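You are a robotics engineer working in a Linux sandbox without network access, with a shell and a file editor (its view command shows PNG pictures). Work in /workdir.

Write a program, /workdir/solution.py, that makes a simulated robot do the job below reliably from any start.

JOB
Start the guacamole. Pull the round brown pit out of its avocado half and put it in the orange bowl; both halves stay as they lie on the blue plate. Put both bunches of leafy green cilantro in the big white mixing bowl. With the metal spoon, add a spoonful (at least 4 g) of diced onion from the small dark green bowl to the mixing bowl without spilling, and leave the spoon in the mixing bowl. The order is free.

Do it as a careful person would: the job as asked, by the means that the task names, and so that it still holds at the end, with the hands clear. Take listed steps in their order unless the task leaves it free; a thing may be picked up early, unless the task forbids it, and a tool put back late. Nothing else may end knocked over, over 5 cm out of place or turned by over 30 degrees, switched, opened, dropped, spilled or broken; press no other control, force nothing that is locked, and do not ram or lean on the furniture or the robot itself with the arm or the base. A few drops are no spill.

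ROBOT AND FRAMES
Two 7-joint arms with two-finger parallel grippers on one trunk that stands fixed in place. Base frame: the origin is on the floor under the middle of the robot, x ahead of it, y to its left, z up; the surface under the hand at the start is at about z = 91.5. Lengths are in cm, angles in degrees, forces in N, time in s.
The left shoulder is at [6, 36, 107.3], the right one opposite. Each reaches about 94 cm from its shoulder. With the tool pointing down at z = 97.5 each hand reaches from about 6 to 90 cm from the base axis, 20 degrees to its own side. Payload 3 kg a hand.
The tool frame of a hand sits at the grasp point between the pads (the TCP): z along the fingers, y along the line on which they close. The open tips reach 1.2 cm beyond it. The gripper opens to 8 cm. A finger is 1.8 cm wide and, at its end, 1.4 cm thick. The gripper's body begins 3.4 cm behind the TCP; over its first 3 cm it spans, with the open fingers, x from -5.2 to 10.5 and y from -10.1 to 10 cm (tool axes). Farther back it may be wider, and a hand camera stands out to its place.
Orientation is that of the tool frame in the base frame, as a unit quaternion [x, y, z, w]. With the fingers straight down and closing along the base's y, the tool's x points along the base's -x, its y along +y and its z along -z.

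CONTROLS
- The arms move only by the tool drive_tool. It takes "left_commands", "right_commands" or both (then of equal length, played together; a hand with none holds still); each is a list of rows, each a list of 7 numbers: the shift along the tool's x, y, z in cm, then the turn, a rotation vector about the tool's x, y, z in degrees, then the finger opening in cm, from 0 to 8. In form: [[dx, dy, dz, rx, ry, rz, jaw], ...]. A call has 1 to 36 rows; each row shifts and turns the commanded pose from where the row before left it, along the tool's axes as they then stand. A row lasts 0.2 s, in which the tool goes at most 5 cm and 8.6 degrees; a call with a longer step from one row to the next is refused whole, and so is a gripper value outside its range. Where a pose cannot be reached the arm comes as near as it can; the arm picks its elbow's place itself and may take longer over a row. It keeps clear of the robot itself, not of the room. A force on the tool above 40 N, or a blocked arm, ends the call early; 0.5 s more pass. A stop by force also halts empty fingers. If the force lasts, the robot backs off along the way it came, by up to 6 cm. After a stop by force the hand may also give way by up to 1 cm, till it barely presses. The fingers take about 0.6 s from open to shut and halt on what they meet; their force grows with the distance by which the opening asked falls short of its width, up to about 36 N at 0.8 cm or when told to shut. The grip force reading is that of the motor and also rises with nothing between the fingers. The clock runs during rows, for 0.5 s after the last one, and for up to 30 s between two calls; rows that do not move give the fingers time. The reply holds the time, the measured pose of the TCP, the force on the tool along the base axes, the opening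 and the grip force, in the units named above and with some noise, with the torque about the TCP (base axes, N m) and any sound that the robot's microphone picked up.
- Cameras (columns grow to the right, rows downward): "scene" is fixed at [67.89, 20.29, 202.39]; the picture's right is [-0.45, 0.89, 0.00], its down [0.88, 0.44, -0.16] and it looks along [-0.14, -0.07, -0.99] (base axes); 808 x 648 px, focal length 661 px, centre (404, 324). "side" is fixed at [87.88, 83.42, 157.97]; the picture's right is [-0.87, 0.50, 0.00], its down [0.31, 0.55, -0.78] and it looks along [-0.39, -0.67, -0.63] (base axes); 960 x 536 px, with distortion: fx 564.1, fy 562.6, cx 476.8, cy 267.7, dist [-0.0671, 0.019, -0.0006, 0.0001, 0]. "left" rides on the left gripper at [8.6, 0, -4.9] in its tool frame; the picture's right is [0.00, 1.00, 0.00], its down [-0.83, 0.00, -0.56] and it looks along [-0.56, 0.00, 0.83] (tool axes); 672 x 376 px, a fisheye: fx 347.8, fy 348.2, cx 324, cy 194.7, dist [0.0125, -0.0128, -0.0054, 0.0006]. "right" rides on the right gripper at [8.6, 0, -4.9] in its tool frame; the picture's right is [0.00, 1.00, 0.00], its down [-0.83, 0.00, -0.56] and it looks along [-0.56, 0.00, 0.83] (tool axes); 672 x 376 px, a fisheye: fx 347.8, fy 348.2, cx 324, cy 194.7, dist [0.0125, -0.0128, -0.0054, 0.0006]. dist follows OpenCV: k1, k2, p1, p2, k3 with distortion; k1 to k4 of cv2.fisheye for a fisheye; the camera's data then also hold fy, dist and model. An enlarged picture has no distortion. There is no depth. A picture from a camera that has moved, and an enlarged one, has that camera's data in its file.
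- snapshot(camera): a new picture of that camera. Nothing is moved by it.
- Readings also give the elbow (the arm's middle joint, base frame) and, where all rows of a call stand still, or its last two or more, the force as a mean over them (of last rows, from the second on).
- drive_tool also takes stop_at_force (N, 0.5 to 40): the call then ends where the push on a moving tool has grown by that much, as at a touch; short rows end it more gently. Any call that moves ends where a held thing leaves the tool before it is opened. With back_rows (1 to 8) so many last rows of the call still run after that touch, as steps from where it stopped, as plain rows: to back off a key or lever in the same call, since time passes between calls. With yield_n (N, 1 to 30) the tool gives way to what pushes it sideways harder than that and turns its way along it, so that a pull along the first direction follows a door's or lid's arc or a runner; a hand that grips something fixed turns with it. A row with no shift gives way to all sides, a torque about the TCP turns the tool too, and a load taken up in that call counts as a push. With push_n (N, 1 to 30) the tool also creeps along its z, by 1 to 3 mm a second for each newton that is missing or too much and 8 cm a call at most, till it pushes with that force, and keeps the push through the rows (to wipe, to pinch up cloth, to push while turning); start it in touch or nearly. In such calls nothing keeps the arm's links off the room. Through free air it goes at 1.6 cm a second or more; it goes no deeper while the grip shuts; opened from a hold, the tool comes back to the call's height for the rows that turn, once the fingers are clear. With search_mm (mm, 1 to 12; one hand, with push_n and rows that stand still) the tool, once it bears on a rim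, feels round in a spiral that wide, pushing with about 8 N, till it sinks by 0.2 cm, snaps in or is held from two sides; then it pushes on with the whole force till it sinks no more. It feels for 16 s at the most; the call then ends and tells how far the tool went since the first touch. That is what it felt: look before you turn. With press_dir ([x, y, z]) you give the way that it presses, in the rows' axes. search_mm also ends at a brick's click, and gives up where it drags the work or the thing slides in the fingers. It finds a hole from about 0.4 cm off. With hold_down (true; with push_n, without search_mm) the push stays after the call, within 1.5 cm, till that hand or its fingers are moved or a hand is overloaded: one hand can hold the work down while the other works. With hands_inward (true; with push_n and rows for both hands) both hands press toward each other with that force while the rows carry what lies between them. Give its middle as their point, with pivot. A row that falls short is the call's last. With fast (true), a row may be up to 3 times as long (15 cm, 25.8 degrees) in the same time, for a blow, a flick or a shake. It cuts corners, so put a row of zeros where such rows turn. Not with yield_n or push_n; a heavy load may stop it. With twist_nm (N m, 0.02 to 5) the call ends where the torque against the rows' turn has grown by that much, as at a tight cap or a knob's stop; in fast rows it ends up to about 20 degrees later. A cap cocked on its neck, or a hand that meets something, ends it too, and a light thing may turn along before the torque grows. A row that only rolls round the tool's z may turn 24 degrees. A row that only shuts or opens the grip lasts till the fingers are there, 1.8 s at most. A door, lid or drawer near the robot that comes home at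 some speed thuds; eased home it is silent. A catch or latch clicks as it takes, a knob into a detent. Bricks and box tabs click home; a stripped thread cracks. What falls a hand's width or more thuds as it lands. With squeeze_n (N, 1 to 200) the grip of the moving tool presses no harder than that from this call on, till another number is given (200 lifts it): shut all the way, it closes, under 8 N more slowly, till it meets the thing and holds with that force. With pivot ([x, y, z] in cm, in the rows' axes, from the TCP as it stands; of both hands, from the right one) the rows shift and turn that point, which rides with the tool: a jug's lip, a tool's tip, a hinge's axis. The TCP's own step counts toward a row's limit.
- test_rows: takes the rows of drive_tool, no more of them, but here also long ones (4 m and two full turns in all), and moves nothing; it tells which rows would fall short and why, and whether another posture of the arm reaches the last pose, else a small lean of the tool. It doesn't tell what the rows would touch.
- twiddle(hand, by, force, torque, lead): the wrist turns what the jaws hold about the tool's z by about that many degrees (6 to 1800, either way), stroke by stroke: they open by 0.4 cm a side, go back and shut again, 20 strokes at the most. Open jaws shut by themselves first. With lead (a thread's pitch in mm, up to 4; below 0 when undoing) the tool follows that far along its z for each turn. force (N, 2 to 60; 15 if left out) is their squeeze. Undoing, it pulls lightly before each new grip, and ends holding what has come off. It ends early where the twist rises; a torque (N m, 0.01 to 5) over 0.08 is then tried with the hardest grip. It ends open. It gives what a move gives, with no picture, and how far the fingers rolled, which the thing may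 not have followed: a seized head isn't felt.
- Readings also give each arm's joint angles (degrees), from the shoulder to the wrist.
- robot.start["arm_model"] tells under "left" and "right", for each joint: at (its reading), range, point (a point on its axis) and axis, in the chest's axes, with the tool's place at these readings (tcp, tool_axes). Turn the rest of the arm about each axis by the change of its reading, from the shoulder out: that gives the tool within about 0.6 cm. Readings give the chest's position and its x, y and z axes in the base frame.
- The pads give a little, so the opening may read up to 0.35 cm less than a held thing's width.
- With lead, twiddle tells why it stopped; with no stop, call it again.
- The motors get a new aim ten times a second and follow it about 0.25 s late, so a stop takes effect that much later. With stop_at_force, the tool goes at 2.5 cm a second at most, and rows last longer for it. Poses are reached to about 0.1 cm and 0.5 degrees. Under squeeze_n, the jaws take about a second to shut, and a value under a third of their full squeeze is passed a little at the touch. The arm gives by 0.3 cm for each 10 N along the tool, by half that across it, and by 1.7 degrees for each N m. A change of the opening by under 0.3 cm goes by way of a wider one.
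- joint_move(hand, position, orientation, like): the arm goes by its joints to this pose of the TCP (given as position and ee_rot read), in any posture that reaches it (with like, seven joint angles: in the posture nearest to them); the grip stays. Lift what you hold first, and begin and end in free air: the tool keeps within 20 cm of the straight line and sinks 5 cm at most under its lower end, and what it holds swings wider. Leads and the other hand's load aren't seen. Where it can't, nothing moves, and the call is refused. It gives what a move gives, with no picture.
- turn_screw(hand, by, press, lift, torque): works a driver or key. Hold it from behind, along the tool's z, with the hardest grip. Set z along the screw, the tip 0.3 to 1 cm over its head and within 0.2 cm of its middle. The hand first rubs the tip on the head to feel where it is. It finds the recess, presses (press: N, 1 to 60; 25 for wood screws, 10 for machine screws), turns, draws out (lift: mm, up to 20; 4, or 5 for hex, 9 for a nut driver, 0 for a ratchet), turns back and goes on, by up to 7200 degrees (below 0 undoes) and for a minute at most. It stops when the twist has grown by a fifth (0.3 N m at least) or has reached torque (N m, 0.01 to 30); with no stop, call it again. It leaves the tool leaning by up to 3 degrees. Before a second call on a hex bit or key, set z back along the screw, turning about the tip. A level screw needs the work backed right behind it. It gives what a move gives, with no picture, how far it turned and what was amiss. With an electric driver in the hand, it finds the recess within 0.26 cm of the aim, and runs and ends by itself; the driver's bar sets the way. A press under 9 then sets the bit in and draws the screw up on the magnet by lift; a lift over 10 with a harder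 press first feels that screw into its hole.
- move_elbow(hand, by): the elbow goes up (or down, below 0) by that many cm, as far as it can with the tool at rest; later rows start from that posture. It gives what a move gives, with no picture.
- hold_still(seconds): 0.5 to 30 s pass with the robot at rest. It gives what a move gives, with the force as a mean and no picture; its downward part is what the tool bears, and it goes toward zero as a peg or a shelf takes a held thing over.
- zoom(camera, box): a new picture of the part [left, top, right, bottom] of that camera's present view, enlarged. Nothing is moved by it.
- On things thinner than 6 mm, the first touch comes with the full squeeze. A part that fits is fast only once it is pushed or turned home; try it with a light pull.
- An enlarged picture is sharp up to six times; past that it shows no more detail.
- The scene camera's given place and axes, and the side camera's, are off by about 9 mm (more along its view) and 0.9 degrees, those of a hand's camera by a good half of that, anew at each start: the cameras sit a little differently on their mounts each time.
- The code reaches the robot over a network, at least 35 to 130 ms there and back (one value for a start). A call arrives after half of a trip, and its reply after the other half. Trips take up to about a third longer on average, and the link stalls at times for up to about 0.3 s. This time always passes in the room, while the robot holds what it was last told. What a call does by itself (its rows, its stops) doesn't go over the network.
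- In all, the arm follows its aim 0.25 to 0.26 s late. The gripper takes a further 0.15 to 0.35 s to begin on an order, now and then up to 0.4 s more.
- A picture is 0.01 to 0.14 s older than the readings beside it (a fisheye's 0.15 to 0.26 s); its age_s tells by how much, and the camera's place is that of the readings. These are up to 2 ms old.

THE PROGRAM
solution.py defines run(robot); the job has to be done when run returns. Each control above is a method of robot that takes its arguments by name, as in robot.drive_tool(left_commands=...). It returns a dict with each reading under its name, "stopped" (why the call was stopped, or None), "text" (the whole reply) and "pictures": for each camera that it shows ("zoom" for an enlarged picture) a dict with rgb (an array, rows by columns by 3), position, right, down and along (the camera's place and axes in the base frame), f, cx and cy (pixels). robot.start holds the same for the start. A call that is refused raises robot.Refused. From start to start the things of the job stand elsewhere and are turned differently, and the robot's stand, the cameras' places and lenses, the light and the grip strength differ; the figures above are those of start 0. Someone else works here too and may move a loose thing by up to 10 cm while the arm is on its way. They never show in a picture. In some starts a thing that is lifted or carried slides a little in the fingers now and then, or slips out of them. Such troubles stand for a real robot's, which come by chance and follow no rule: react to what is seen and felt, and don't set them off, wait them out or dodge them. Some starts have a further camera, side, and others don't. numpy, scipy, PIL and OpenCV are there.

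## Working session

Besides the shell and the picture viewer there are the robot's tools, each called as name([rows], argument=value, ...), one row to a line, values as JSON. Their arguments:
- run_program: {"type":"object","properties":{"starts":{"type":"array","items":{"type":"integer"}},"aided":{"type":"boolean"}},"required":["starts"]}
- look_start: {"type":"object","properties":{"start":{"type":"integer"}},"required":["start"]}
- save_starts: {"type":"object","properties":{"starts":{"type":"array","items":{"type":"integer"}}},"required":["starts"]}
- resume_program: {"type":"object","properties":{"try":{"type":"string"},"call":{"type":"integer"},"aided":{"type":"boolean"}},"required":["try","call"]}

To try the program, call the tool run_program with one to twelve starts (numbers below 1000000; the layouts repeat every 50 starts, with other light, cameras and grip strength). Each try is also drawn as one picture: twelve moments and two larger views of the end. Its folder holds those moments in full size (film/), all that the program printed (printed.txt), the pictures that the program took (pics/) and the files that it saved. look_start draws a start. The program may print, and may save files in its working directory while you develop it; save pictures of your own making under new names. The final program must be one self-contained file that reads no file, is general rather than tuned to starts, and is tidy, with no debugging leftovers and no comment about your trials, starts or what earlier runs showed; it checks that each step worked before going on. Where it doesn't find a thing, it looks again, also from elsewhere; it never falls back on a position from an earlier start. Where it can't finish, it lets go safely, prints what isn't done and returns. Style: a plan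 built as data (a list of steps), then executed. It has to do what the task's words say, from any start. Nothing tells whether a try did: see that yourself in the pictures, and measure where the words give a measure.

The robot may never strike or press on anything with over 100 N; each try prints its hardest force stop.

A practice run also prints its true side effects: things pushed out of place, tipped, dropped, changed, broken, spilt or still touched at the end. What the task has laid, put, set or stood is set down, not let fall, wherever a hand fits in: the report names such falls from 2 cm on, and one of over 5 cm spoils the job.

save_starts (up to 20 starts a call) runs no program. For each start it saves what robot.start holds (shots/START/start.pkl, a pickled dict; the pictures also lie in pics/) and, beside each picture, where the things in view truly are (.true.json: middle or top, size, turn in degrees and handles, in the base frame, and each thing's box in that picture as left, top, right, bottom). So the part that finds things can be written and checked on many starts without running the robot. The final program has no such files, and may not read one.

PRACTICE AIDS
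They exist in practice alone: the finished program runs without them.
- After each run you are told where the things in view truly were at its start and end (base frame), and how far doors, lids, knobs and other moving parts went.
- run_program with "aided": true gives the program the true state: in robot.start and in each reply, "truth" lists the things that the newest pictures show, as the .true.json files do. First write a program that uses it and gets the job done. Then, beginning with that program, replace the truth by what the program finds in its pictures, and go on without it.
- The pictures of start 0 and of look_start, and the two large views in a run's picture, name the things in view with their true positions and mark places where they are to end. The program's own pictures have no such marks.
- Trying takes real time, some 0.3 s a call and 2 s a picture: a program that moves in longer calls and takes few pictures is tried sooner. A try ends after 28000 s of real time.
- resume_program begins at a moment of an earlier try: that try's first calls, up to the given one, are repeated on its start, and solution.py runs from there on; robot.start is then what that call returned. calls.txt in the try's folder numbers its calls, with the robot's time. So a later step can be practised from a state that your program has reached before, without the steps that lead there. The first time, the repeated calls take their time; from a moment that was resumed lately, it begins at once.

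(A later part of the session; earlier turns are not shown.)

```bash
cd /workdir && sed -n 420,560p src/d_job.py; cat dev/s.sh dev/sum.py dev/ed.py dev/exp.sh dev/tail.py
```

```text
        DEBUG_NOTE(self, 'on counter', None)
        hand.grip(BUNCH, 4.0, 7.2, force=BUNCH_SQUEEZE)
        self.known.discard("cilantro")
        hand.move(at_height(hand.position, BUNCH.lane), pace=1.5)
        hand.check_hold()

    def ease_stems_off_rim(self):
        hand = self.hand
        hand.move(hand.position + up(0.4))
        hand.move(hand.position + 1.2 * heading(self.course), pace=0.3, stop_at_force=3)
        hand.lower(COUNTER + 8, 3, 0.4)

    def put_bunch(self, side):
        hand = self.hand

        def pose_over(aside, bowl):
            position = at_height(bowl.centre + axes(self.course) @ [-2.5, aside, 0], BUNCH.lane)
            return position, self.course, max(hand.least_tilt(position, self.course),
                                              hand.source[2] - 20)

        bowl = self.approach("mixing bowl", partial(pose_over, 8 * hand.sign), 3.5)
        hand.travel(*pose_over(3 * side, bowl))
        hand.check_hold()
        hand.lower(COUNTER + 8, 3, 0.5)
        for _ in range(2):
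            if hand.position[2] > COUNTER + 11.7:
                self.ease_stems_off_rim()
        hand.lower(COUNTER + 7.5, 3, 0.2)
        hand.move(hand.position - up(0.1))
        self.release_bunch()

    def release_bunch(self):
        """Opens the fingers and draws them off, a little aside if the bunch comes along."""
        hand = self.hand
        hand.open()
        spot, back = hand.position, up(0.7) - 1.7 * hand.axes[:, 2]
        for aside in (1.5, -1.5, 0):
            hand.move(spot + 0.5 * back, pace=0.6)
            before = hand.look()
            hand.move(spot + 1.5 * back, pace=0.6)
            if not rides_along(before, hand.look()):
                break
            hand.move(spot, pace=0.5, stop_at_force=3)
            hand.move(spot + aside * hand.axes[:, 1], pace=0.3, stop_at_force=3)
        DEBUG_NOTE(self, "rides", None)
        hand.move(spot + 3.3 * back, pace=1.2)

    def bunches_are_in_bowl(self, count):
        hand = self.hand
        bowl = self.approach("mixing bowl", lambda bowl: hand.view_pose(
            bowl.centre + up(8), hand.outward(bowl.centre) + 5 * hand.sign, 45, 25), 4).centre
        DEBUG_NOTE(self, "leaf area", leaf_area(hand.picture, bowl))
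        return leaf_area(hand.picture, bowl) > LEAF_COVER[count]

    # ------------------------------------------------------------ after trouble

    def free_hand(self):
        """Opens fingers that have lost their load and lifts the hand clear."""
        hand = self.hand
        self.known -= {"pit", "spoon", "cilantro"}
        hand.wait()
        if not hand.holds():
            hand.open(max(hand.jaw, hand.width + 1.5))
        hand.rise(hand.lane)
        if hand.twist > 70:
            hand.park()

    def let_go(self):
        if self.hand.holds():
            self.hand.put_back()
        self.free_hand()


# ---------------------------------------------------------------- the plan

Step = namedtuple("Step", "goal take then check")
TRIES = 6


def make_plan(job):
    return [
        Step("finding the bowls", job.find_things, [], job.things_are_found),
        Step("the pit in the orange bowl", job.take_pit, [job.put_pit], job.pit_is_in_bowl),
        Step("a spoonful of onion and the spoon in the mixing bowl", job.take_spoon,
             [job.add_onion, job.leave_spoon], job.onion_and_spoon_are_in_bowl),
        Step("the first bunch of cilantro in the mixing bowl", job.take_bunch,
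             [partial(job.put_bunch, 1)], partial(job.bunches_are_in_bowl, 1)),
        Step("the second bunch of cilantro in the mixing bowl", job.take_bunch,
             [partial(job.put_bunch, -1)], partial(job.bunches_are_in_bowl, 2)),
    ]


def carry_out(job, step):
    """Tries a step until its check passes. Returns whether it did."""
    troubles = (Failed, job.robot.Refused)
    for _ in range(TRIES):
        try:
            if not job.hand.holds():
                step.take()
            for action in step.then:
                action()
        except troubles as trouble:
            print(f"Trouble with {step.goal}: {trouble}.")
            with suppress(*troubles):
                job.free_hand()
        with suppress(*troubles):
            if not job.hand.holds() and step.check():
                return True
    with suppress(*troubles):
        job.let_go()
    return False


def run(robot):
    job = Job(robot)
    plan = make_plan(job)
    undone = []
    for step in plan:
        if step is not plan[0] and not job.things_are_found() or not carry_out(job, step):
            undone.append(step.goal)
    for hand in job.hands:
        with suppress(Failed, robot.Refused):
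            hand.park()
    print(f"Not done: {'; '.join(undone)}." if undone else "Every step is done and checked.")
#!/bin/bash
# dev/s.sh RUN FROM TO : compact log between two call numbers
python3 /workdir/dev/sum.py "$1" '.' 260 | awk -v a=$2 -v b=$3 '/^#/{n=substr($1,2)+0} n>=a && n<=b' | sed -E 's/travel<approach</TA</; s/<take_spoon|<add_onion|<take_bunch|<put_bunch|hold_spoon_over<|descend_on_spoon<|move<//g; s/ F \[-?[01]\.[0-9], -?[01]\.[0-9], -?[01]\.[0-9]\]//; s/^(#[0-9]+) [0-9.]+/\1/; s/stopped in row [0-9]+ (left|right) hand://' | cut -c1-150
import sys,re,glob
# compact view of a run's log: python3 dev/sum.py RUN_DIR [regex] [width]
pat=sys.argv[2] if len(sys.argv)>2 else '.'; w=int(sys.argv[3]) if len(sys.argv)>3 else 170
for r in sorted(glob.glob('/workdir/runs/'+sys.argv[1])):
    print('==',r.split('/')[-1])
    last=''
    for l in open(r+'/log.txt'):
        m=re.match(r'#(\d+) (v\d+)',l)
        if m: last=m.group(2); continue
        l=re.sub(r'np\.(float|int)\d+','',l); l=l.replace('Found(centre=array','').replace('array','').replace('    NOTE',' '+last)
        l=re.sub(r'stopped in row (\d+) \(\w+ hand\): the force on the tool changed.*',r'TOUCH',l)
        l=re.sub(r'(\d\.\d\d)\d+',r'\1',l); l=re.sub(r' +',' ',l); l=l.replace('[ ','[').replace('(','').replace(')','').rstrip()
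        if re.search(pat,l): print(l[:w])

H='/workdir/src/c_hand.py'; J='/workdir/src/d_job.py'; F='/workdir/src/b2_find.py'; B='/workdir/src/b3_herb.py'; A='/workdir/src/a_base.py'
def sub(path, old, new, count=1):
    s=open(path).read()
    assert s.count(old)>=1, (path, old)
    open(path,'w').write(s.replace(old,new) if count==0 else s.replace(old,new,count))
def between(path,a,b,new):
    s=open(path).read(); i=s.index(a); j=s.index(b,i); open(path,'w').write(s[:i]+new+s[j:])
#!/bin/bash
# dev/exp.sh RUN EXPFILE : solution.py = program + experiment, with the mounts of that run
cd /workdir; ./build.sh >/dev/null
python3 - "$1" >> solution.py <<'P'
import sys,glob,pickle
M={}
for f in sorted(glob.glob(f'/workdir/runs/{sys.argv[1]}/v*.pk')):
    d=pickle.load(open(f,'rb'))
    if d['mount'] is not None and d['cam'] in('left','right'): M[d['cam']]=[float(v) for v in d['mount']]
print('MOUNTS =',M)
print('''
def resumed(robot):
    robot = _Rec(robot); robot.start = dict(robot.start)
    robot.start.setdefault("arm_model", {s: {"point": [[6, 36 * k, 0]]} for s, k in (("left", 1), ("right", -1))})
    robot.start.setdefault("chest position", [0, 0, 107.3])
    job = Job(robot)
    for h in job.hands:
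        if h.side in MOUNTS: h.mount = np.array(MOUNTS[h.side])
        h.jaw = min(8.0, h.width)
    return job
''')
P
cat "$2" >> solution.py


# ---- development only: records pictures and notes
import pickle, sys as _sys
np.set_printoptions(precision=2, suppress=True, linewidth=200)
DEBUG = []
def _log(*a): print(*a, file=open('log.txt', 'a'))
class _Rec:
    def __init__(s, robot): s.r = robot; s.start = robot.start; s.Refused = robot.Refused; s.T = {}; s.n = 0; s.read = robot.start; s.job = None; s.calls = 0
    def __getattr__(s, k):
        f = getattr(s.r, k)
        def call(**kw):
            r = f(**kw); s.calls += 1
            fr = _sys._getframe(1); names = []; hand = None
            while fr:
                me = fr.f_locals.get('self')
                if isinstance(me, Job): s.job = me
                if isinstance(me, Hand) and hand is None: hand = me
                if isinstance(me, (Job, Hand)): names.append(fr.f_code.co_name)
                fr = fr.f_back
            if 'left_position' in r: s.read = r
            T = r.get('truth') or []
            if isinstance(T, dict): T = T['things']
            if k in ('snapshot', 'zoom'):
                new = {}
                for t in T: new.setdefault(t['name'], []).append(t)
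                s.T.update(new); s.n += 1; p = list(r['pictures'].values())[0]
                tag = '-'.join([n for n in names[::-1] if n not in ('look', 'sight', 'approach', 'wide_views', 'hold_spoon_over')][:2])
                pickle.dump({'pic': {**p, 'rgb': cv2.imencode('.png', p['rgb'])[1]}, 'cam': kw['camera'], 'T': dict(s.T), 'mount': hand.mount if hand else None,
                             'read': {a: b for a, b in s.read.items() if a.startswith(('left_', 'right_'))}}, open(f'v{s.n:02d}_{tag}.pk', 'wb'))
                _log(f'#{s.calls} v{s.n:02d}', tag)
            elif hand:
                g = lambda n: r[f'{hand.side}_{n}']
                _log(f'#{s.calls}', r['time_s'], '<'.join(n for n in names if n != 'follow'), np.array(g('position')), 'w', g('gripper_width'), 'F', g('force'), np.round(g('joint angles')).astype(int), r['stopped'] or '', [(a, r[a]) for a in r if 'reach' in a or 'sound' in a or 'heard' in a] or '')
            return r
        return call
_NAMES = {'pit': 'avocado pit', 'onion bowl': 'onion prep bowl', 'orange bowl': 'serving bowl', 'cilantro': 'cilantro bunch'}
def DEBUG_NOTE(job, name, value):
    T = job.robot.T.get(_NAMES.get(name, name))
    extra = ''
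    if T and isinstance(value, Found):
        t = min(T, key=lambda t: apart(t['centre'], value.centre)); extra = f"err {(value.centre - t['centre'])[:2]} yaw {t['yaw']}"
    _log('    NOTE', name, value, extra, DEBUG[-1:] ); DEBUG.clear()
_run = run
def run(robot):
    _run(_Rec(robot))
```

```bash
cd /workdir && cat src/b0_util.py src/b1_calib.py src/b2_find.py src/b3_herb.py
```

```text
def peak(image):
    """Column, row and value of the highest point, between pixels."""
    row, column = np.unravel_index(np.argmax(image), image.shape)

    def between(line, at):
        if not 0 < at < len(line) - 1:
            return at
        before, top, after = line[at - 1:at + 2]
        return at + 0.5 * (before - after) / min(before - 2 * top + after, -1e-9)

    return between(image[row], column), between(image[:, column], row), image[row, column]


def peaks(image, least, spacing):
    """The peaks over least, highest first."""
    image = image.astype(np.float32)
    while image.max() > least:
        column, row, value = peak(image)
        yield column, row, value
        cv2.circle(image, (round(column), round(row)), int(spacing), float(least), -1)


def edge_field(rgb, blur):
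    """Edges as complex numbers: twice the angle of their normal, and a clearness up to 1."""
    image = cv2.GaussianBlur(np.log(rgb.astype(np.float32) + 30), (0, 0), blur)
    down, right = np.gradient(image * blur, axis=(0, 1))
    field = np.sum((right + 1j * down) ** 2, axis=2)
    size = np.sqrt(np.abs(field))
    return field / (size * (size + 0.03) + 1e-12)


def correlate(image, kernel):
    parts = (np.real, np.imag) if np.iscomplexobj(image) else (np.real,)
    return sum(cv2.filter2D(part(image).astype(np.float32), -1, part(kernel).astype(np.float32),
                            borderType=cv2.BORDER_CONSTANT) for part in parts)


def offsets(reach, scale):
    """A square grid of offsets as complex numbers."""
    steps = np.arange(-int(reach * scale), int(reach * scale) + 1) / scale
    return steps[None, :] + 1j * steps[:, None]


def best_fit(score, guesses, steps):
    """The highest score that is reached uphill from the best few guesses, and where."""
    def climb(start):
        corners = start + np.r_[np.zeros((1, len(steps))), np.diag(steps)]
        return optimize.minimize(lambda x: -score(x), start, method="Nelder-Mead",
                                 options={"initial_simplex": corners, "xatol": 0.01, "fatol": 0.001})

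    top = min(map(climb, sorted(np.array(list(guesses)), key=score)[-8:]), key=lambda top: top.fun)
    return top.x, -top.fun


# ---------------------------------------------------------------- camera mounts

def shared_specks(first, second):
    """Pairs of points at which two flat views show the same speck."""
    def fine(flat):
        grey = np.log(flat.rgb.mean(axis=2) + 10)
        return flat.blur(grey, 0.06) - flat.blur(grey, 0.4)

    a, b = fine(first), fine(second)
    patch, search = int(1.2 * first.scale), int(3.6 * first.scale)
    both = ndimage.minimum_filter(first.valid & second.valid, 2 * patch, mode="constant")
    both = np.pad(both[search:-search, search:-search], search)
    specks = cv2.goodFeaturesToTrack(a, 500, 0.001, patch, mask=both.astype(np.uint8))
    pairs = []
    for x, y in [] if specks is None else specks[:, 0].astype(int):
        match = cv2.matchTemplate(b[y - search:y + search + 1, x - search:x + search + 1],
                                  a[y - patch:y + patch + 1, x - patch:x + patch + 1],
                                  cv2.TM_CCOEFF_NORMED)
        column, row, likeness = peak(match)
        cv2.circle(match, (round(column), round(row)), patch // 3, 0, -1)
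        if likeness > max(0.65, match.max() + 0.2):
            pairs.append((first.point(x, y), second.point(x + column + patch - search,
                                                          y + row + patch - search)))
    return np.reshape(pairs, (-1, 2, 3))


def camera_mount(views, spot):
    """The shift and turn of a hand's camera, in tool axes, that make its views agree.

    Each view is a picture of the counter round the spot and the tool's axes at that moment.
    Returns None if the views have too little in common.
    """
    flats = [Flat(picture, at_height(spot, COUNTER), 24, 12) for picture, _ in views]
    links = [(views[a], views[b], shared_specks(flats[a], flats[b]))
             for a in range(len(views)) for b in range(a)]

    def on_counter(view, points, mount):
        picture, frame = view
        origin = picture.position + frame @ mount[:3]
        rays = (points - picture.position) @ Rotation.from_rotvec(frame @ mount[3:]).as_matrix().T
        return (origin + rays * (COUNTER - origin[2]) / rays[:, 2:])[:, :2]

    def gaps(mount):
        return np.concatenate([on_counter(a, pairs[:, 0], mount) - on_counter(b, pairs[:, 1], mount)
                               for a, b, pairs in links])

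    mount, likely = np.zeros(6), np.repeat([0.3, 0.006], 3)
    for slack in np.geomspace(1, 0.06, 12):
        weight = 1 / (1 + np.sum(gaps(mount) ** 2, axis=1, keepdims=True) / slack ** 2)
        mount = optimize.least_squares(
            lambda m: np.r_[np.ravel(gaps(m) * weight), slack * m / likely], mount, x_scale=likely).x
    agreeing = np.sum(np.linalg.norm(gaps(mount), axis=1) < 0.2)
    DEBUG.append(([len(l[2]) for l in links], int(agreeing), round(float(np.median(np.linalg.norm(gaps(mount), axis=1))),3)))
    return mount if agreeing >= 30 and np.all(np.abs(mount) < 10 * likely) else None


def colour_balance(views, spot):
    """The gains that give the counter round the spot its usual colour in those views."""
    flats = [Flat(picture, at_height(spot, COUNTER), 24, 2) for picture, _ in views]
    rgb = np.concatenate([flat.rgb[flat.valid] for flat in flats])
    by_brightness = rgb[np.argsort(rgb[:, 1])]
    colour = np.median(by_brightness[len(rgb) // 2:9 * len(rgb) // 10], axis=0) + 1
    return COUNTER_COLOUR * colour[1] / colour


# ---------------------------------------------------------------- finding things
# Each finder takes a picture, a point to search round and a reach, and gives a Found or None.

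Found = namedtuple("Found", "centre yaw", defaults=[0.0])
Colours = namedtuple("Colours", "hue saturation value redness")


def ring_colours(picture, centre, inner, outer):
    """The colours between two radii round a centre."""
    points = centre + np.array([radius * heading(angle) for angle in range(0, 360, 5)
                                for radius in np.linspace(inner, outer, 5)])
    x, y = np.round(picture.project(points[picture.sees(points)])).astype(int).T
    rgb = np.float32(picture.rgb[y, x] if len(x) else [[0, 0, 0]]) + 1
    return Colours(*cv2.cvtColor(rgb[None] / 256, cv2.COLOR_RGB2HSV)[0].T,
                   np.log(rgb[:, 0] / rgb[:, 1]))


def usual(colours):
    return Colours(*np.median(colours, axis=1))


def blue(hue, saturation, value, *_):
    return (hue > 150) & (hue < 235) & (saturation > 0.22) & (value > 0.1)


def find_rim(picture, near, reach, radius, z, fits, behind_leaves=False):
    """The clearest round rim of that radius and height whose colours fit."""
    far = reach > 30
    flat = Flat(picture, at_height(near, z), reach + radius + 1, 6 if far else 10)
    grid = offsets(radius + 1, flat.scale)
    ring = np.exp(-((np.abs(grid) - radius) * flat.scale / 1.3) ** 2)
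    ring /= ring.sum()
    hidden = ndimage.binary_closing(leafy(flat), iterations=5) & behind_leaves
    seen = ndimage.binary_erosion(flat.valid & ~hidden, iterations=3)
    score = correlate(edge_field(flat.rgb, 1.2) * seen, ring * np.exp(2j * np.angle(grid)))
    score *= (flat.radius < reach) / np.maximum(correlate(seen, ring), 0.6 if far else 0.45)
    for column, row, v in peaks(score, 0.55 if far else 0.38, 1.5 * flat.scale):
        centre = flat.point(column, row)
        if fits(partial(ring_colours, picture, centre)):
            DEBUG.append(v)
            return Found(at_height(centre, COUNTER))
    return None


def find_mixing_bowl(picture, near, reach):
    def fits(colours):
        wall = colours(9.3, 10.4)
        return np.mean((wall.saturation < 0.42) & (wall.value > 0.3) & (wall.redness > -0.15)) > 0.3

    return find_rim(picture, near, reach, 10.8, COUNTER + 9.1, fits, behind_leaves=True)


def find_onion_bowl(picture, near, reach):
    def fits(colours):
        wall, onion = usual(colours(4.3, 4.8)), usual(colours(1.5, 3.2))
        return (wall.value < 0.5 and wall.redness < 0.15 and onion.saturation < 0.45
                and onion.redness > wall.redness + 0.06)

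    return find_rim(picture, near, reach, 5.05, COUNTER + 4.8, fits)


def find_orange_bowl(picture, near, reach):
    def fits(colours):
        lip = max(usual(colours(r, r + 0.15)).redness for r in np.arange(6.3, 7.2, 0.15))
        inside = usual(colours(3, 5.5))
        return inside.value > 0.35 and inside.saturation < 0.6 and -0.05 < inside.redness < lip - 0.1

    return find_rim(picture, near, reach, 6.75, COUNTER + 5.3, fits)


def find_plate(picture, near, reach):
    flat = Flat(picture, at_height(near, COUNTER + 1), reach + 11, 3)
    disc = np.abs(offsets(11, flat.scale)) < 11
    share = correlate(blue(*flat.hsv(0.3)) & flat.valid, disc / disc.sum())
    column, row, score = peak(share * (flat.radius < reach))
    return Found(flat.point(column, row)) if score > 0.3 else None


def brown_disc(flat, reach):
    """The place most like the pit, and how like it is."""
    hue, saturation, value = flat.hsv()
    brown = (np.abs(wrap(hue - 15)) < 20) & (saturation > 0.45) & (value > 0.1) & flat.valid
    size = np.abs(offsets(2.8, flat.scale))
    inside, around = [
        correlate(brown, zone) / np.maximum(correlate(flat.valid, zone), 0.7 * zone.sum())
        for zone in (size < 1.75, (size > 1.75) & (size < 2.6))]
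    column, row, score = peak((inside - around) * (flat.radius < reach))
    return flat.point(column, row), score


def pit_in_line(picture, point):
    """A point on the line of sight to the pit, if the pit shows about at that point."""
    sight = point - picture.position
    facing = axes(bearing(sight), np.degrees(np.arctan2(-sight[2], np.hypot(*sight[:2]))) - 90)
    centre, score = brown_disc(Flat(picture, point, 4.5, 20, facing), 1.3)
    DEBUG.append(score)
    return centre if score > 0.55 else None


def find_pit(picture, near, reach):
    """The pit in its avocado half, or lying loose."""
    flat = Flat(picture, at_height(near, PIT_SEATED), reach + 3, 10)
    centre = pit_in_line(picture, brown_disc(flat, reach)[0])
    if centre is None:
        return None
    close, wide = [np.mean(blue(*ring_colours(picture, centre, *radii)))
                   for radii in ((2.1, 2.6), (4, 6))]
    z = PIT_SEATED if wide > 0.2 and close < 0.3 else PIT_LOOSE
    sight = centre - picture.position
    return Found(centre + sight * (z - centre[2]) / sight[2])


def flesh_round(picture, pit):
    """Where avocado flesh shows round the pit."""
    flat = Flat(picture, pit, 5, 10)
    hue, saturation, value = flat.hsv()
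    return (hue > 42) & (hue < 110) & (saturation > 0.45) & (value > 0.25) & flat.valid


def spoon_outline():
    """Points round the spoon as it lies: along it from its middle, across it, over the counter."""
    along, across, height = np.array([
        (-9.4, 0.0, 0.2), (-9.2, 0.4, 0.2), (-8.6, 0.58, 0.2), (-5.5, 0.57, 0.5), (-2.5, 0.45, 1.0),
        (1.5, 0.3, 1.6), (2.7, 0.27, 1.7), (3.3, 0.45, 1.5), (4.0, 1.3, 1.4), (5.0, 1.8, 1.3),
        (6.1, 1.93, 1.2), (7.0, 1.8, 1.2), (8.0, 1.4, 1.2), (8.8, 0.85, 1.2), (9.25, 0.4, 1.2),
        (9.35, 0.0, 1.2)]).T
    knots = np.r_[0, np.cumsum(np.hypot(np.diff(along), np.diff(across)))]
    side = PchipInterpolator(knots, np.c_[along, across, height])(np.arange(0.1, knots[-1], 0.2))
    return np.r_[side, side[::-1] * [1, -1, 1]]


SPOON = spoon_outline()
SPOON_PARTS = SPOON[:, 0] > 3.3, SPOON[:, 0] <= 3.3


def spoon_match(picture, field, origin, frame):
    """How well the edges of a picture follow both the spoon's head and its handle in that pose."""
    points = origin + SPOON @ frame.T
    pixels = picture.project(points)
    way = (np.roll(pixels, 1, axis=0) - np.roll(pixels, -1, axis=0)) @ [1, 1j]
    edges = ndimage.map_coordinates(field, pixels.T[::-1], order=1)
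    match, seen = -np.real(edges * np.exp(-2j * np.angle(way))), picture.sees(points)
    head, handle = [match[part & seen].sum() / max(np.sum(part & seen), 0.45 * part.sum())
                    for part in SPOON_PARTS]
    return (head + handle + 2 * min(head, handle)) / 4


def find_spoon(picture, near, reach):
    """The spoon lying on the counter; its yaw points to its head."""
    flat = Flat(picture, at_height(near, COUNTER + 1.2), reach + 10, 7)
    field = edge_field(flat.rgb, 1.0) * ndimage.binary_erosion(flat.valid, iterations=3)
    guesses, half = [], 10 * flat.scale
    for yaw in range(0, 360, 4):
        outline = SPOON[:, :2] @ [1, 1j] * np.exp(1j * np.radians(yaw)) * flat.scale
        normals = -np.exp(2j * np.angle(np.roll(outline, 1) - np.roll(outline, -1)))
        score = flat.radius < reach
        for part in SPOON_PARTS:
            kernel, at = np.zeros((2 * half + 1,) * 2, complex), np.round(outline[part])
            np.add.at(kernel, (half + at.imag.astype(int), half + at.real.astype(int)), normals[part])
            score = score * np.maximum(correlate(field, kernel), 0)
        column, row, top = peak(score)
        guesses.append((top, (*flat.point(column, row)[:2], yaw)))
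    field = edge_field(picture.rgb, 1.0)
    pose, score = best_fit(
        lambda pose: spoon_match(picture, field, at_height(pose, COUNTER), axes(pose[2])),
        [pose for _, pose in sorted(guesses)[-8:]], [0.3, 0.3, 2])
    DEBUG.append(score)
    head = usual(ring_colours(picture, at_height(pose, COUNTER + 1) + 6.3 * heading(pose[2]), 0.2, 1.4))
    clear = score > 0.5 and abs(head.redness - 0.1) < 0.2 if reach > 30 else score > 0.33
    return Found(at_height(pose, COUNTER), pose[2]) if clear else None


Seat = namedtuple("Seat", "slide sag across roll", defaults=[0.0] * 4)


def spoon_seat(picture, position, frame):
    """How the spoon sits in the shut fingers; None if it isn't there."""
    field = edge_field(picture.rgb, 1.3)

    def match(seat):
        slide, sag, across, roll = seat
        level = frame @ tool_axes(0, SPOON_TILT).T @ axes(0, sag)
        rolled = level @ axes(0, -HANDLE_SLOPE, roll) @ axes(0, HANDLE_SLOPE)
        handle = position + level @ ([slide, across, 0] - HANDLE_SEAT)
        origin = handle - rolled @ (SPOON_GRIP - HANDLE_SEAT)
        doubt = 0.002 * abs(sag) + 0.001 * abs(roll) + max(abs(across) - 0.15, 0)
        return spoon_match(picture, field, origin, rolled) - doubt

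    seats = product(np.arange(-2.5, 3.1, 0.25), range(-15, 46, 3), (-0.1, 0, 0.1), range(-15, 16, 5))
    seat, score = best_fit(match, seats, [0.1, 1, 0.05, 3])
    DEBUG.append((seat, score))
    return Seat(*seat) if score > 0.4 else None


def spoon_leans_in(picture, bowl, yaw):
    """Whether the spoon leans in the mixing bowl, about along yaw."""
    field = edge_field(picture.rgb, 1.3)

    def match(pose):
        ahead, across, turn, dip = pose
        frame = axes(yaw + turn, dip)
        tip = bowl + axes(yaw) @ [ahead, across, 1.5]
        return spoon_match(picture, field, tip - frame @ SPOON_TIP, frame)

    poses = product(np.arange(1, 7.5, 0.5), np.arange(-2.5, 2.6, 0.3), range(-15, 16, 3), (27, 34))
    return best_fit(match, poses, [0.2, 0.2, 1, 2])[1] > 0.38


def onion_area(picture, bowl):
    """How many square cm of the mixing bowl's floor are covered by diced onion."""
    flat = Flat(picture, at_height(bowl, COUNTER + 1.3), 7, 25)
    red, green, blue_part = np.log(flat.blur(flat.rgb, 0.06) + 10).transpose(2, 0, 1)
    pink = (2 * red + blue_part) / 3 - green
    floor = flat.valid & (flat.radius < 6)
    dice = floor & (pink > np.median(pink[flat.radius < 6]) + 0.02)
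    return ndimage.binary_opening(dice, iterations=4).sum() / flat.scale ** 2


def leafy(flat):
    """Where the view shows dark green leaves; cut limes are brighter and smooth."""
    hue, saturation, value = flat.hsv(0.1)
    green = (hue > 58) & (hue < 150) & (saturation > 0.42) & (value > 0.07) & flat.valid
    bright = value > 1.4 * min(np.median(np.r_[value[green], 0.25]), 0.3)
    smooth = ndimage.binary_opening(bright, np.abs(offsets(1.5, flat.scale)) < 1.5)
    return green & ~ndimage.binary_dilation(smooth, iterations=int(0.4 * flat.scale))


def leaf_area(picture, bowl):
    """How many square cm within the mixing bowl's rim are covered by leaves."""
    flat = Flat(picture, at_height(bowl, COUNTER + 8.5), 12, 8)
    return np.sum(leafy(flat) & (flat.radius < 11)) / flat.scale ** 2


def bunch_shape(yaw, gap, margin=0.0):
    """The outline, at 3 pixels a cm, of a bunch or of two that lie side by side, gap apart."""
    local = offsets(12, 3) * np.exp(-1j * np.radians(yaw))
    half_width = np.interp(local.real, [-10.5, -9.5, -6, -2, 6.5, 9, 10.5],
                           [-2, 1.2, 1.8, 3.1, 3.1, 1.8, -2])
    return np.clip((half_width + margin - np.abs(np.abs(local.imag) - gap / 2)) * 2 + 0.5, 0, 1)


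def stem_streaks(yaw, gap):
    """The edges that the stems of such bunches show."""
    local = offsets(12, 3) * np.exp(-1j * np.radians(yaw))
    stems = (np.abs(local.real + 8) < 2) & (np.abs(np.abs(local.imag) - gap / 2) < 1.8)
    return -np.exp(2j * np.radians(yaw)) * stems


def grip_beside(bunch, neighbour):
    """A grip on the bunch, shifted so that one finger comes down in the crease to its neighbour."""
    along, across, _ = (bunch.centre - neighbour.centre) @ axes(bunch.yaw)
    shift = np.sign(across) * np.clip(5.1 - abs(across) / 2, 0, 2.3) * (abs(along) < 9)
    return Found(bunch.centre + shift * heading(bunch.yaw + 90), bunch.yaw)


def find_cilantro(picture, near, reach, bowl):
    """Where to grip the bunch nearest to the mixing bowl; the yaw points from stems to leaves."""
    flat = Flat(picture, at_height(near, COUNTER + 6), reach + 11, 6)
    leaves = leafy(flat) & (np.linalg.norm(flat.points[..., :2] - bowl[:2], axis=-1) > 12)
    view = np.where(leaves, 1.0, -0.6 * flat.valid)[::2, ::2]
    hue, saturation, _ = flat.hsv(0.15)
    green = (hue > 50) & (hue < 150) & (saturation > 0.4) & flat.valid
    streaks = ndimage.uniform_filter(edge_field(flat.rgb, 0.8) * green, 2)[::2, ::2]

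    def fit(gap):
        tops = []
        for yaw in range(0, 360, 3):
            outline = 1.5 * bunch_shape(yaw, gap) - 0.5 * bunch_shape(yaw, gap, 1)
            score = correlate(view, outline) + 4 * correlate(streaks, stem_streaks(yaw, gap))
            score /= bunch_shape(yaw, 0).sum()
            tops.append((*peak(np.where(flat.radius[::2, ::2] < reach, score, 0)), yaw))
        column, row, score, yaw = max(tops, key=lambda top: top[2])
        return Found(flat.point(2 * column, 2 * row), yaw), score, (round(row), round(column))

    pair, together, _ = max(fit(5.7), fit(6.8), key=lambda found: found[1])
    first, first_score, pixel = fit(0)
    middle = np.zeros_like(view)
    middle[pixel] = 1
    taken = correlate(middle, bunch_shape(first.yaw + 180, 0)) > 0.5
    view[taken], streaks[taken] = -0.1, 0
    second, second_score, _ = fit(0)
    DEBUG.append(np.array([together, first_score, second_score]))
    if together > max(1.15, 0.9 * (first_score + second_score)):
        grips = [Found(pair.centre + side * heading(pair.yaw + 90), pair.yaw) for side in (-5.1, 5.1)]
    elif min(first_score, second_score) > 0.5:
        grips = [grip_beside(first, second), grip_beside(second, first)]
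    elif first_score > 0.5:
        grips = [first]
    else:
        return None
    centre, yaw = min(grips, key=lambda grip: apart(grip.centre, bowl))
    return Found(centre - 1.8 * heading(yaw), yaw)


def lies_on_counter(picture, point):
    """Whether the pale counter shows round the point, rather than the wooden board."""
    around = ring_colours(picture, at_height(point, COUNTER + 1), 6, 9)
    pale = (around.saturation < 0.42) & (around.value > 0.3)
    wood = (around.saturation > 0.45) & (around.redness > 0.2)
    DEBUG.append((pale.mean(), wood.mean()))
    return pale.mean() > 0.3 and wood.mean() < 0.15


def rides_along(before, after):
    """Whether the leaves before a hand's camera have stayed in their place in the picture."""
    height, width = before.rgb.shape[:2]
    old, new = [cv2.GaussianBlur(grey, (0, 0), 2) - cv2.GaussianBlur(grey, (0, 0), 12)
                for grey in (np.float32(before.rgb[..., 1]), np.float32(after.rgb[..., 1]))]
    old, new = [image[height // 5 - edge:4 * height // 5 + edge, 2 * width // 5 - edge:3 * width // 5 + edge]
                for image, edge in ((old, 0), (new, 8))]
    DEBUG.append(cv2.matchTemplate(new, old, cv2.TM_CCOEFF_NORMED).max())
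    return cv2.matchTemplate(new, old, cv2.TM_CCOEFF_NORMED).max() > 0.6


def still_there(before, after, point):
    """Whether two pictures show the same leaves at the point."""
    old, new = [flat.blur(flat.rgb[..., 1], 0.15) - flat.blur(flat.rgb[..., 1], 1.0)
                for flat in (Flat(before, point, 3, 8), Flat(after, point, 3.9, 8))]
    DEBUG.append(peak(cv2.matchTemplate(new, old, cv2.TM_CCOEFF_NORMED)))
    return cv2.matchTemplate(new, old, cv2.TM_CCOEFF_NORMED).max() > 0.4
```

```bash
cd /workdir && dev/s.sh 045_start76 55 135; cat /tmp/lie.py
```

```text
#55 grip<grip_spoon<turn_spoon [46.25 16.65 93.68] w 0.54 [-10 -6 36 146 6 38 -41]
#56 turn_spoon [46.21 16.6 95.74] w 0.54 [-9 -9 35 146 8 42 -42]
#57 rise<travel<turn_spoon [46.26 16.67 101.12] w 0.54 [-10 -16 35 142 12 52 -46]
#58 travel<turn_spoon [47.18 15.28 96.66] w 0.54 [11 -6 15 142 3 44 -204]
#59 lower<turn_spoon [47.15 15.25 93.74] w 0.54 [11 -3 15 144 2 39 -203]
#60 open<turn_spoon [47.16 15.26 93.74] w 2.95 [11 -3 15 144 2 39 -203]
#61 rise<TA<hover_over_spoon [47.08 15.41 109.54] w 2.95 [9 -17 17 132 6 64 -206]
#62 TA<hover_over_spoon [45.3 17.39 109.38] w 2.95 [-37 -15 50 124 26 89 31]
#63 TA<hover_over_spoon [44.5 18.17 105.01] w 2.95 [-37 -48 51 155 78 63 86]
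 v16 spoon [46.71, 15.88, 91.5 ], yaw=311.97 [0.48]
#65 travel<level_spoon [44.64 18.05 97.06] w 0.01 [-41 -38 63 157 89 53 75]
#66 settle<level_spoon [44.78 18.08 97.08] w 0.01 [-41 -38 63 157 90 52 75]
#67 lower<level_spoon [44.84 18.11 94. ] w 0.01 [-46 -34 70 157 94 48 69] TOUCH
 v16 pressed 0.90 []
#68 level_spoon [44.8 18.16 95.5 ] w 0.01 [-43 -36 66 157 92 50 72]
#69 TA<hover_over_spoon [44.72 18.15 105.08] w 2.98 [-36 -47 51 155 78 62 86]
 v17 spoon [46.47, 15.52, 91.5 ], yaw=309.93 [0.46]
 v17 room -0.19 []
#71 travel<grip_spoon [44.57 17.86 97.09] w 2.98 [-40 -38 63 158 90 52 75]
#72 settle<grip_spoon [44.52 17.84 97.1 ] w 2.98 [-40 -38 63 158 89 52 75]
#73 lower<grip_spoon [44.47 17.79 93.06] w 2.98 [-46 -32 71 157 96 47 68]
#74 grip<grip_spoon [44.5 17.8 93.1] w 0.22 [-46 -32 71 157 95 47 68]
#75 grip<grip_spoon [44.49 17.8 93.1 ] w 0.22 F [0.2, -0.4, 2.1] [-46 -32 71 157 95 47 68]
#76 open<grip<grip_spoon [44.46 17.82 93.03] w 3.02 [-46 -32 71 157 95 47 68]  the force on the tool passed its limit at 40 N the readings are from af
#77 wait<free_hand [44.46 17.82 93.05] w 2.31 [-46 -32 71 157 95 47 68]
#78 open<free_hand [44.46 17.82 93.05] w 3.83 [-46 -32 71 157 95 47 68]
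#79 rise<free_hand [44.63 17.94 109.45] w 3.83 [-35 -50 46 152 72 67 91]
#80 travel<park<wide_views<survey [35.03 48.15 126.19] w 3.83 [-27 -42 3 128 2 94 -25]
 v18 spoon [45.26, 15.1 , 91.5 ], yaw=323.11 [0.69]
#82 TA<look_down_on [55.41 13.12 110.5 ] w 3.83 [23 -14 1 141 -16 20 -156]
 v19 onion bowl [59.58, 11.99, 91.5 ], yaw=0.0 [0.79]
#84 TA<hover_over_spoon [42.78 16.95 105.18] w 3.02 [37 -35 -13 168 -8 11 -182]
 v20 spoon [46.57, 15.66, 91.5 ], yaw=322.38 [0.50]
#86 TA<hover_over_spoon [44.13 17.62 105.04] w 3.02 [36 -32 -14 167 -9 10 -182]
 v21 spoon [46.65, 15.58, 91.5 ], yaw=322.48 [0.49]
 v21 room -0.11 []
 v21 turn 322.48, 4, 0.44 []
#88 rise<travel<turn_spoon [44.17 17.52 109.57] w 3.02 [36 -38 -13 163 -9 19 -181]
#89 travel<turn_spoon [47.41 15.16 104.76] w 3.02 [41 -13 -14 136 -4 56 -188]
#90 travel<grip_spoon<turn_spoon [47.22 15.2 97.76] w 3.02 [41 -7 -14 142 -2 45 -189]
#91 settle<grip_spoon<turn_spoon [47.31 15.1 97.67] w 3.02 [41 -7 -14 142 -2 45 -189]
#92 lower<grip_spoon<turn_spoon [47.38 15.01 93.57] w 3.02 [41 -2 -14 143 0 39 -190]
#93 grip<grip_spoon<turn_spoon [47.37 15.02 93.57] w 0.55 [41 -2 -14 143 0 39 -190]
#94 grip<grip_spoon<turn_spoon [47.37 15.02 93.57] w 0.55 [41 -2 -14 143 0 39 -190]
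#95 turn_spoon [47.39 15.05 95.58] w 0.55 [41 -4 -14 142 -1 42 -190]
#96 travel<turn_spoon [47.4 15.14 96.61] w 0.55 [40 -6 -14 142 -2 44 -186]
#97 lower<turn_spoon [47.37 15.06 93.65] w 0.55 [40 -2 -14 143 -1 39 -186]
#98 open<turn_spoon [47.36 15.08 93.65] w 2.97 [40 -2 -14 143 -1 39 -186]
#99 rise<TA<hover_over_spoon [47.44 15.06 109.4 ] w 2.97 [39 -16 -12 132 -3 64 -184]
#100 TA<hover_over_spoon [44.22 17.2 105.08] w 2.97 [36 -32 -14 166 -9 10 -182]
 v22 spoon [46.74, 15.72, 91.5 ], yaw=328.21 [0.55]
#102 travel<level_spoon [44.37 17.36 96.99] w 0.0 [40 -16 -18 170 -10 -8 -181]
#103 settle<level_spoon [44.18 17.22 97.08] w 0.0 [38 -16 -16 170 -10 -9 -181]
#104 lower<level_spoon [44.15 17.22 93.98] w 0.0 [40 -8 -20 170 -12 -17 -179] TOUCH
 v22 pressed 0.88 []
#105 level_spoon [44.11 17.16 95.47] w 0.0 [40 -12 -20 170 -14 -13 -177]
#106 TA<hover_over_spoon [44.2 17.3 105.08] w 3.0 [38 -32 -16 166 -12 10 -179]
 v23 spoon [46.82, 15.74, 91.5 ], yaw=329.58 [0.56]
 v23 room 0.06 []
#108 travel<grip_spoon [44.18 17.27 97.06] w 3.0 [36 -16 -15 170 -13 -9 -176]
#109 settle<grip_spoon [44.25 17.19 97.18] w 3.0 [33 -16 -12 170 -13 -9 -176]
#110 lower<grip_spoon [44.31 17.22 93.23] w 3.0 [32 -6 -10 169 -13 -18 -176]
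#111 grip<grip_spoon [44.3 17.22 93.24] w 0.89 [32 -6 -10 169 -13 -18 -176]
#112 grip<grip_spoon [44.3 17.22 93.24] w 0.89 [32 -6 -10 169 -13 -18 -176]
#113 take_spoon [44.28 17.15 96.2 ] w 0.89 [32 -14 -12 170 -14 -11 -175]
#114 rise<TA<measure_seat [44.21 17.26 105.57] w 0.89 [35 -32 -12 166 -12 11 -177]
#115 TA<measure_seat [67.64 8.15 106.05] w 0.89 [2 20 33 102 -53 58 -84]
 v24 mixing bowl [87.61, 16.16, 91.5 ], yaw=0.0 [0.46]
#117 TA<measure_seat [79.15 10.01 105.94] w 0.82 [5 38 28 76 -56 63 -94]
 v25 mixing bowl [87.67, 16.02, 91.5 ], yaw=0.0 [0.74]
 v25 grip Seatslide=-0.58, sag=23.48, across=0.03, roll=4.04 [[-0.59, 23.49, 0.03, 4.05], 0.58]
#119 rise<travel<put_back [79.15 9.95 114.69] w 0.82 [7 35 29 68 -52 71 -101]
#120 travel<put_back [51.27 15.75 114.59] w 0.01 [9 -27 16 148 6 24 -176]  the held thing left the tool; the commanded pose is now the measured one ['
#121 wait<free_hand [51.39 15.61 114.54] w 0.01 [9 -27 16 147 6 23 -176]
#122 open<free_hand [51.38 15.61 114.54] w 1.52 [9 -27 16 147 6 23 -176]
#123 travel<park<wide_views<survey [35.05 47.94 126.28] w 1.52 [-60 -48 22 128 16 97 -42]
#124 park<wide_views<survey [35.03 48.06 126.29] w 1.52 [-21 -42 -1 129 -1 94 -22]
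 v26 spoon [44.44, 26.02, 91.5 ], yaw=31.39 [0.59]
#126 TA<look_down_on [55.29 13.06 110.59] w 1.52 [30 -14 -5 141 -21 20 -152]
 v27 onion bowl [59.76, 12.04, 91.5 ], yaw=0.0 [0.82]
#128 TA<hover_over_spoon [41.71 24.49 105.17] w 3.01 [11 -40 15 165 -32 38 -101]
 v28 spoon [45.81, 25.99, 91.5 ], yaw=29.87 [0.46]
#130 TA<hover_over_spoon [43.08 24.53 105.13] w 3.01 [10 -37 14 163 -34 36 -102]
 v29 spoon [45.66, 25.99, 91.5 ], yaw=27.70 [0.52]
 v29 room 2.0 []
#132 travel<level_spoon [42.93 24.64 97.1 ] w 0.0 [-3 -27 24 167 -48 20 -88]
#133 settle<level_spoon [42.98 24.58 97.13] w 0.0 [-3 -27 24 167 -48 20 -88]
#134 lower<level_spoon [43.08 24.54 93.85] w 0.0 [-12 -21 31 166 -60 16 -76] TOUCH
 v29 pressed 0.75 []
#135 level_spoon [42.99 24.55 95.31] w 0.0 [-7 -24 28 166 -54 18 -82]
exec(open('/workdir/dev/env.py').read())
def room(c,yaw,slide,B):
    g=[]
    for p,r in B:
        al,ac,_=(p-c)@axes(yaw); o=np.maximum(np.abs([al+slide+6.9,ac])-[2.6,10.2],0); g.append(np.hypot(*o)-r)
    return min(g)
def foot(c,yaw,B):
    g=[]
    for p,r in B:
        al,ac,_=(p-c)@axes(yaw); o=np.maximum(np.abs([al,ac])-[9.4,2],0); g.append(np.hypot(*o)-r)
    return min(g)
for s in range(900,950):
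    T=json.load(open(f'/workdir/shots/{s}/pics/000_scene.true.json')); T=T['things'] if isinstance(T,dict) else T
    D={t['name']:t for t in T}
    if 'spoon' not in D or 'onion prep bowl' not in D or 'serving bowl' not in D or 'mixing bowl' not in D: print(s,'hidden'); continue
    P=lambda n: at_height(D[n]['centre'],COUNTER)
    c=P('spoon'); y=D['spoon']['yaw']; B=[(P('onion prep bowl'),5.2),(P('serving bowl'),8.5),(P('mixing bowl'),14)]
    h=np.array(D['spoon']['handles'][0])-np.array(D['spoon']['centre']); 
    if np.dot(h[:2],heading(y)[:2])>0: y+=180
    out=bearing(c-[6,36,0])
    ok=lambda t: room(c,y+t,0,B)>0.4 and (y+t-out+3)%360<324 and (t==0 or foot(c,y+t,B)>0.8)
    best=next((t for t in (0,10,-10,20,-20,180,170,190,160,200,30,-30,150,210) if ok(t)),None)
    print(s,'yaw %4.0f rel %4.0f room0 %5.1f r1 %5.1f'%(wrap(y),wrap(y-out),room(c,y,0,B),room(c,y,1,B)),'turn',best,'ok:',[t for t in (0,10,-10,20,-20,30,-30,180,170,190,160,200) if ok(t)])
```

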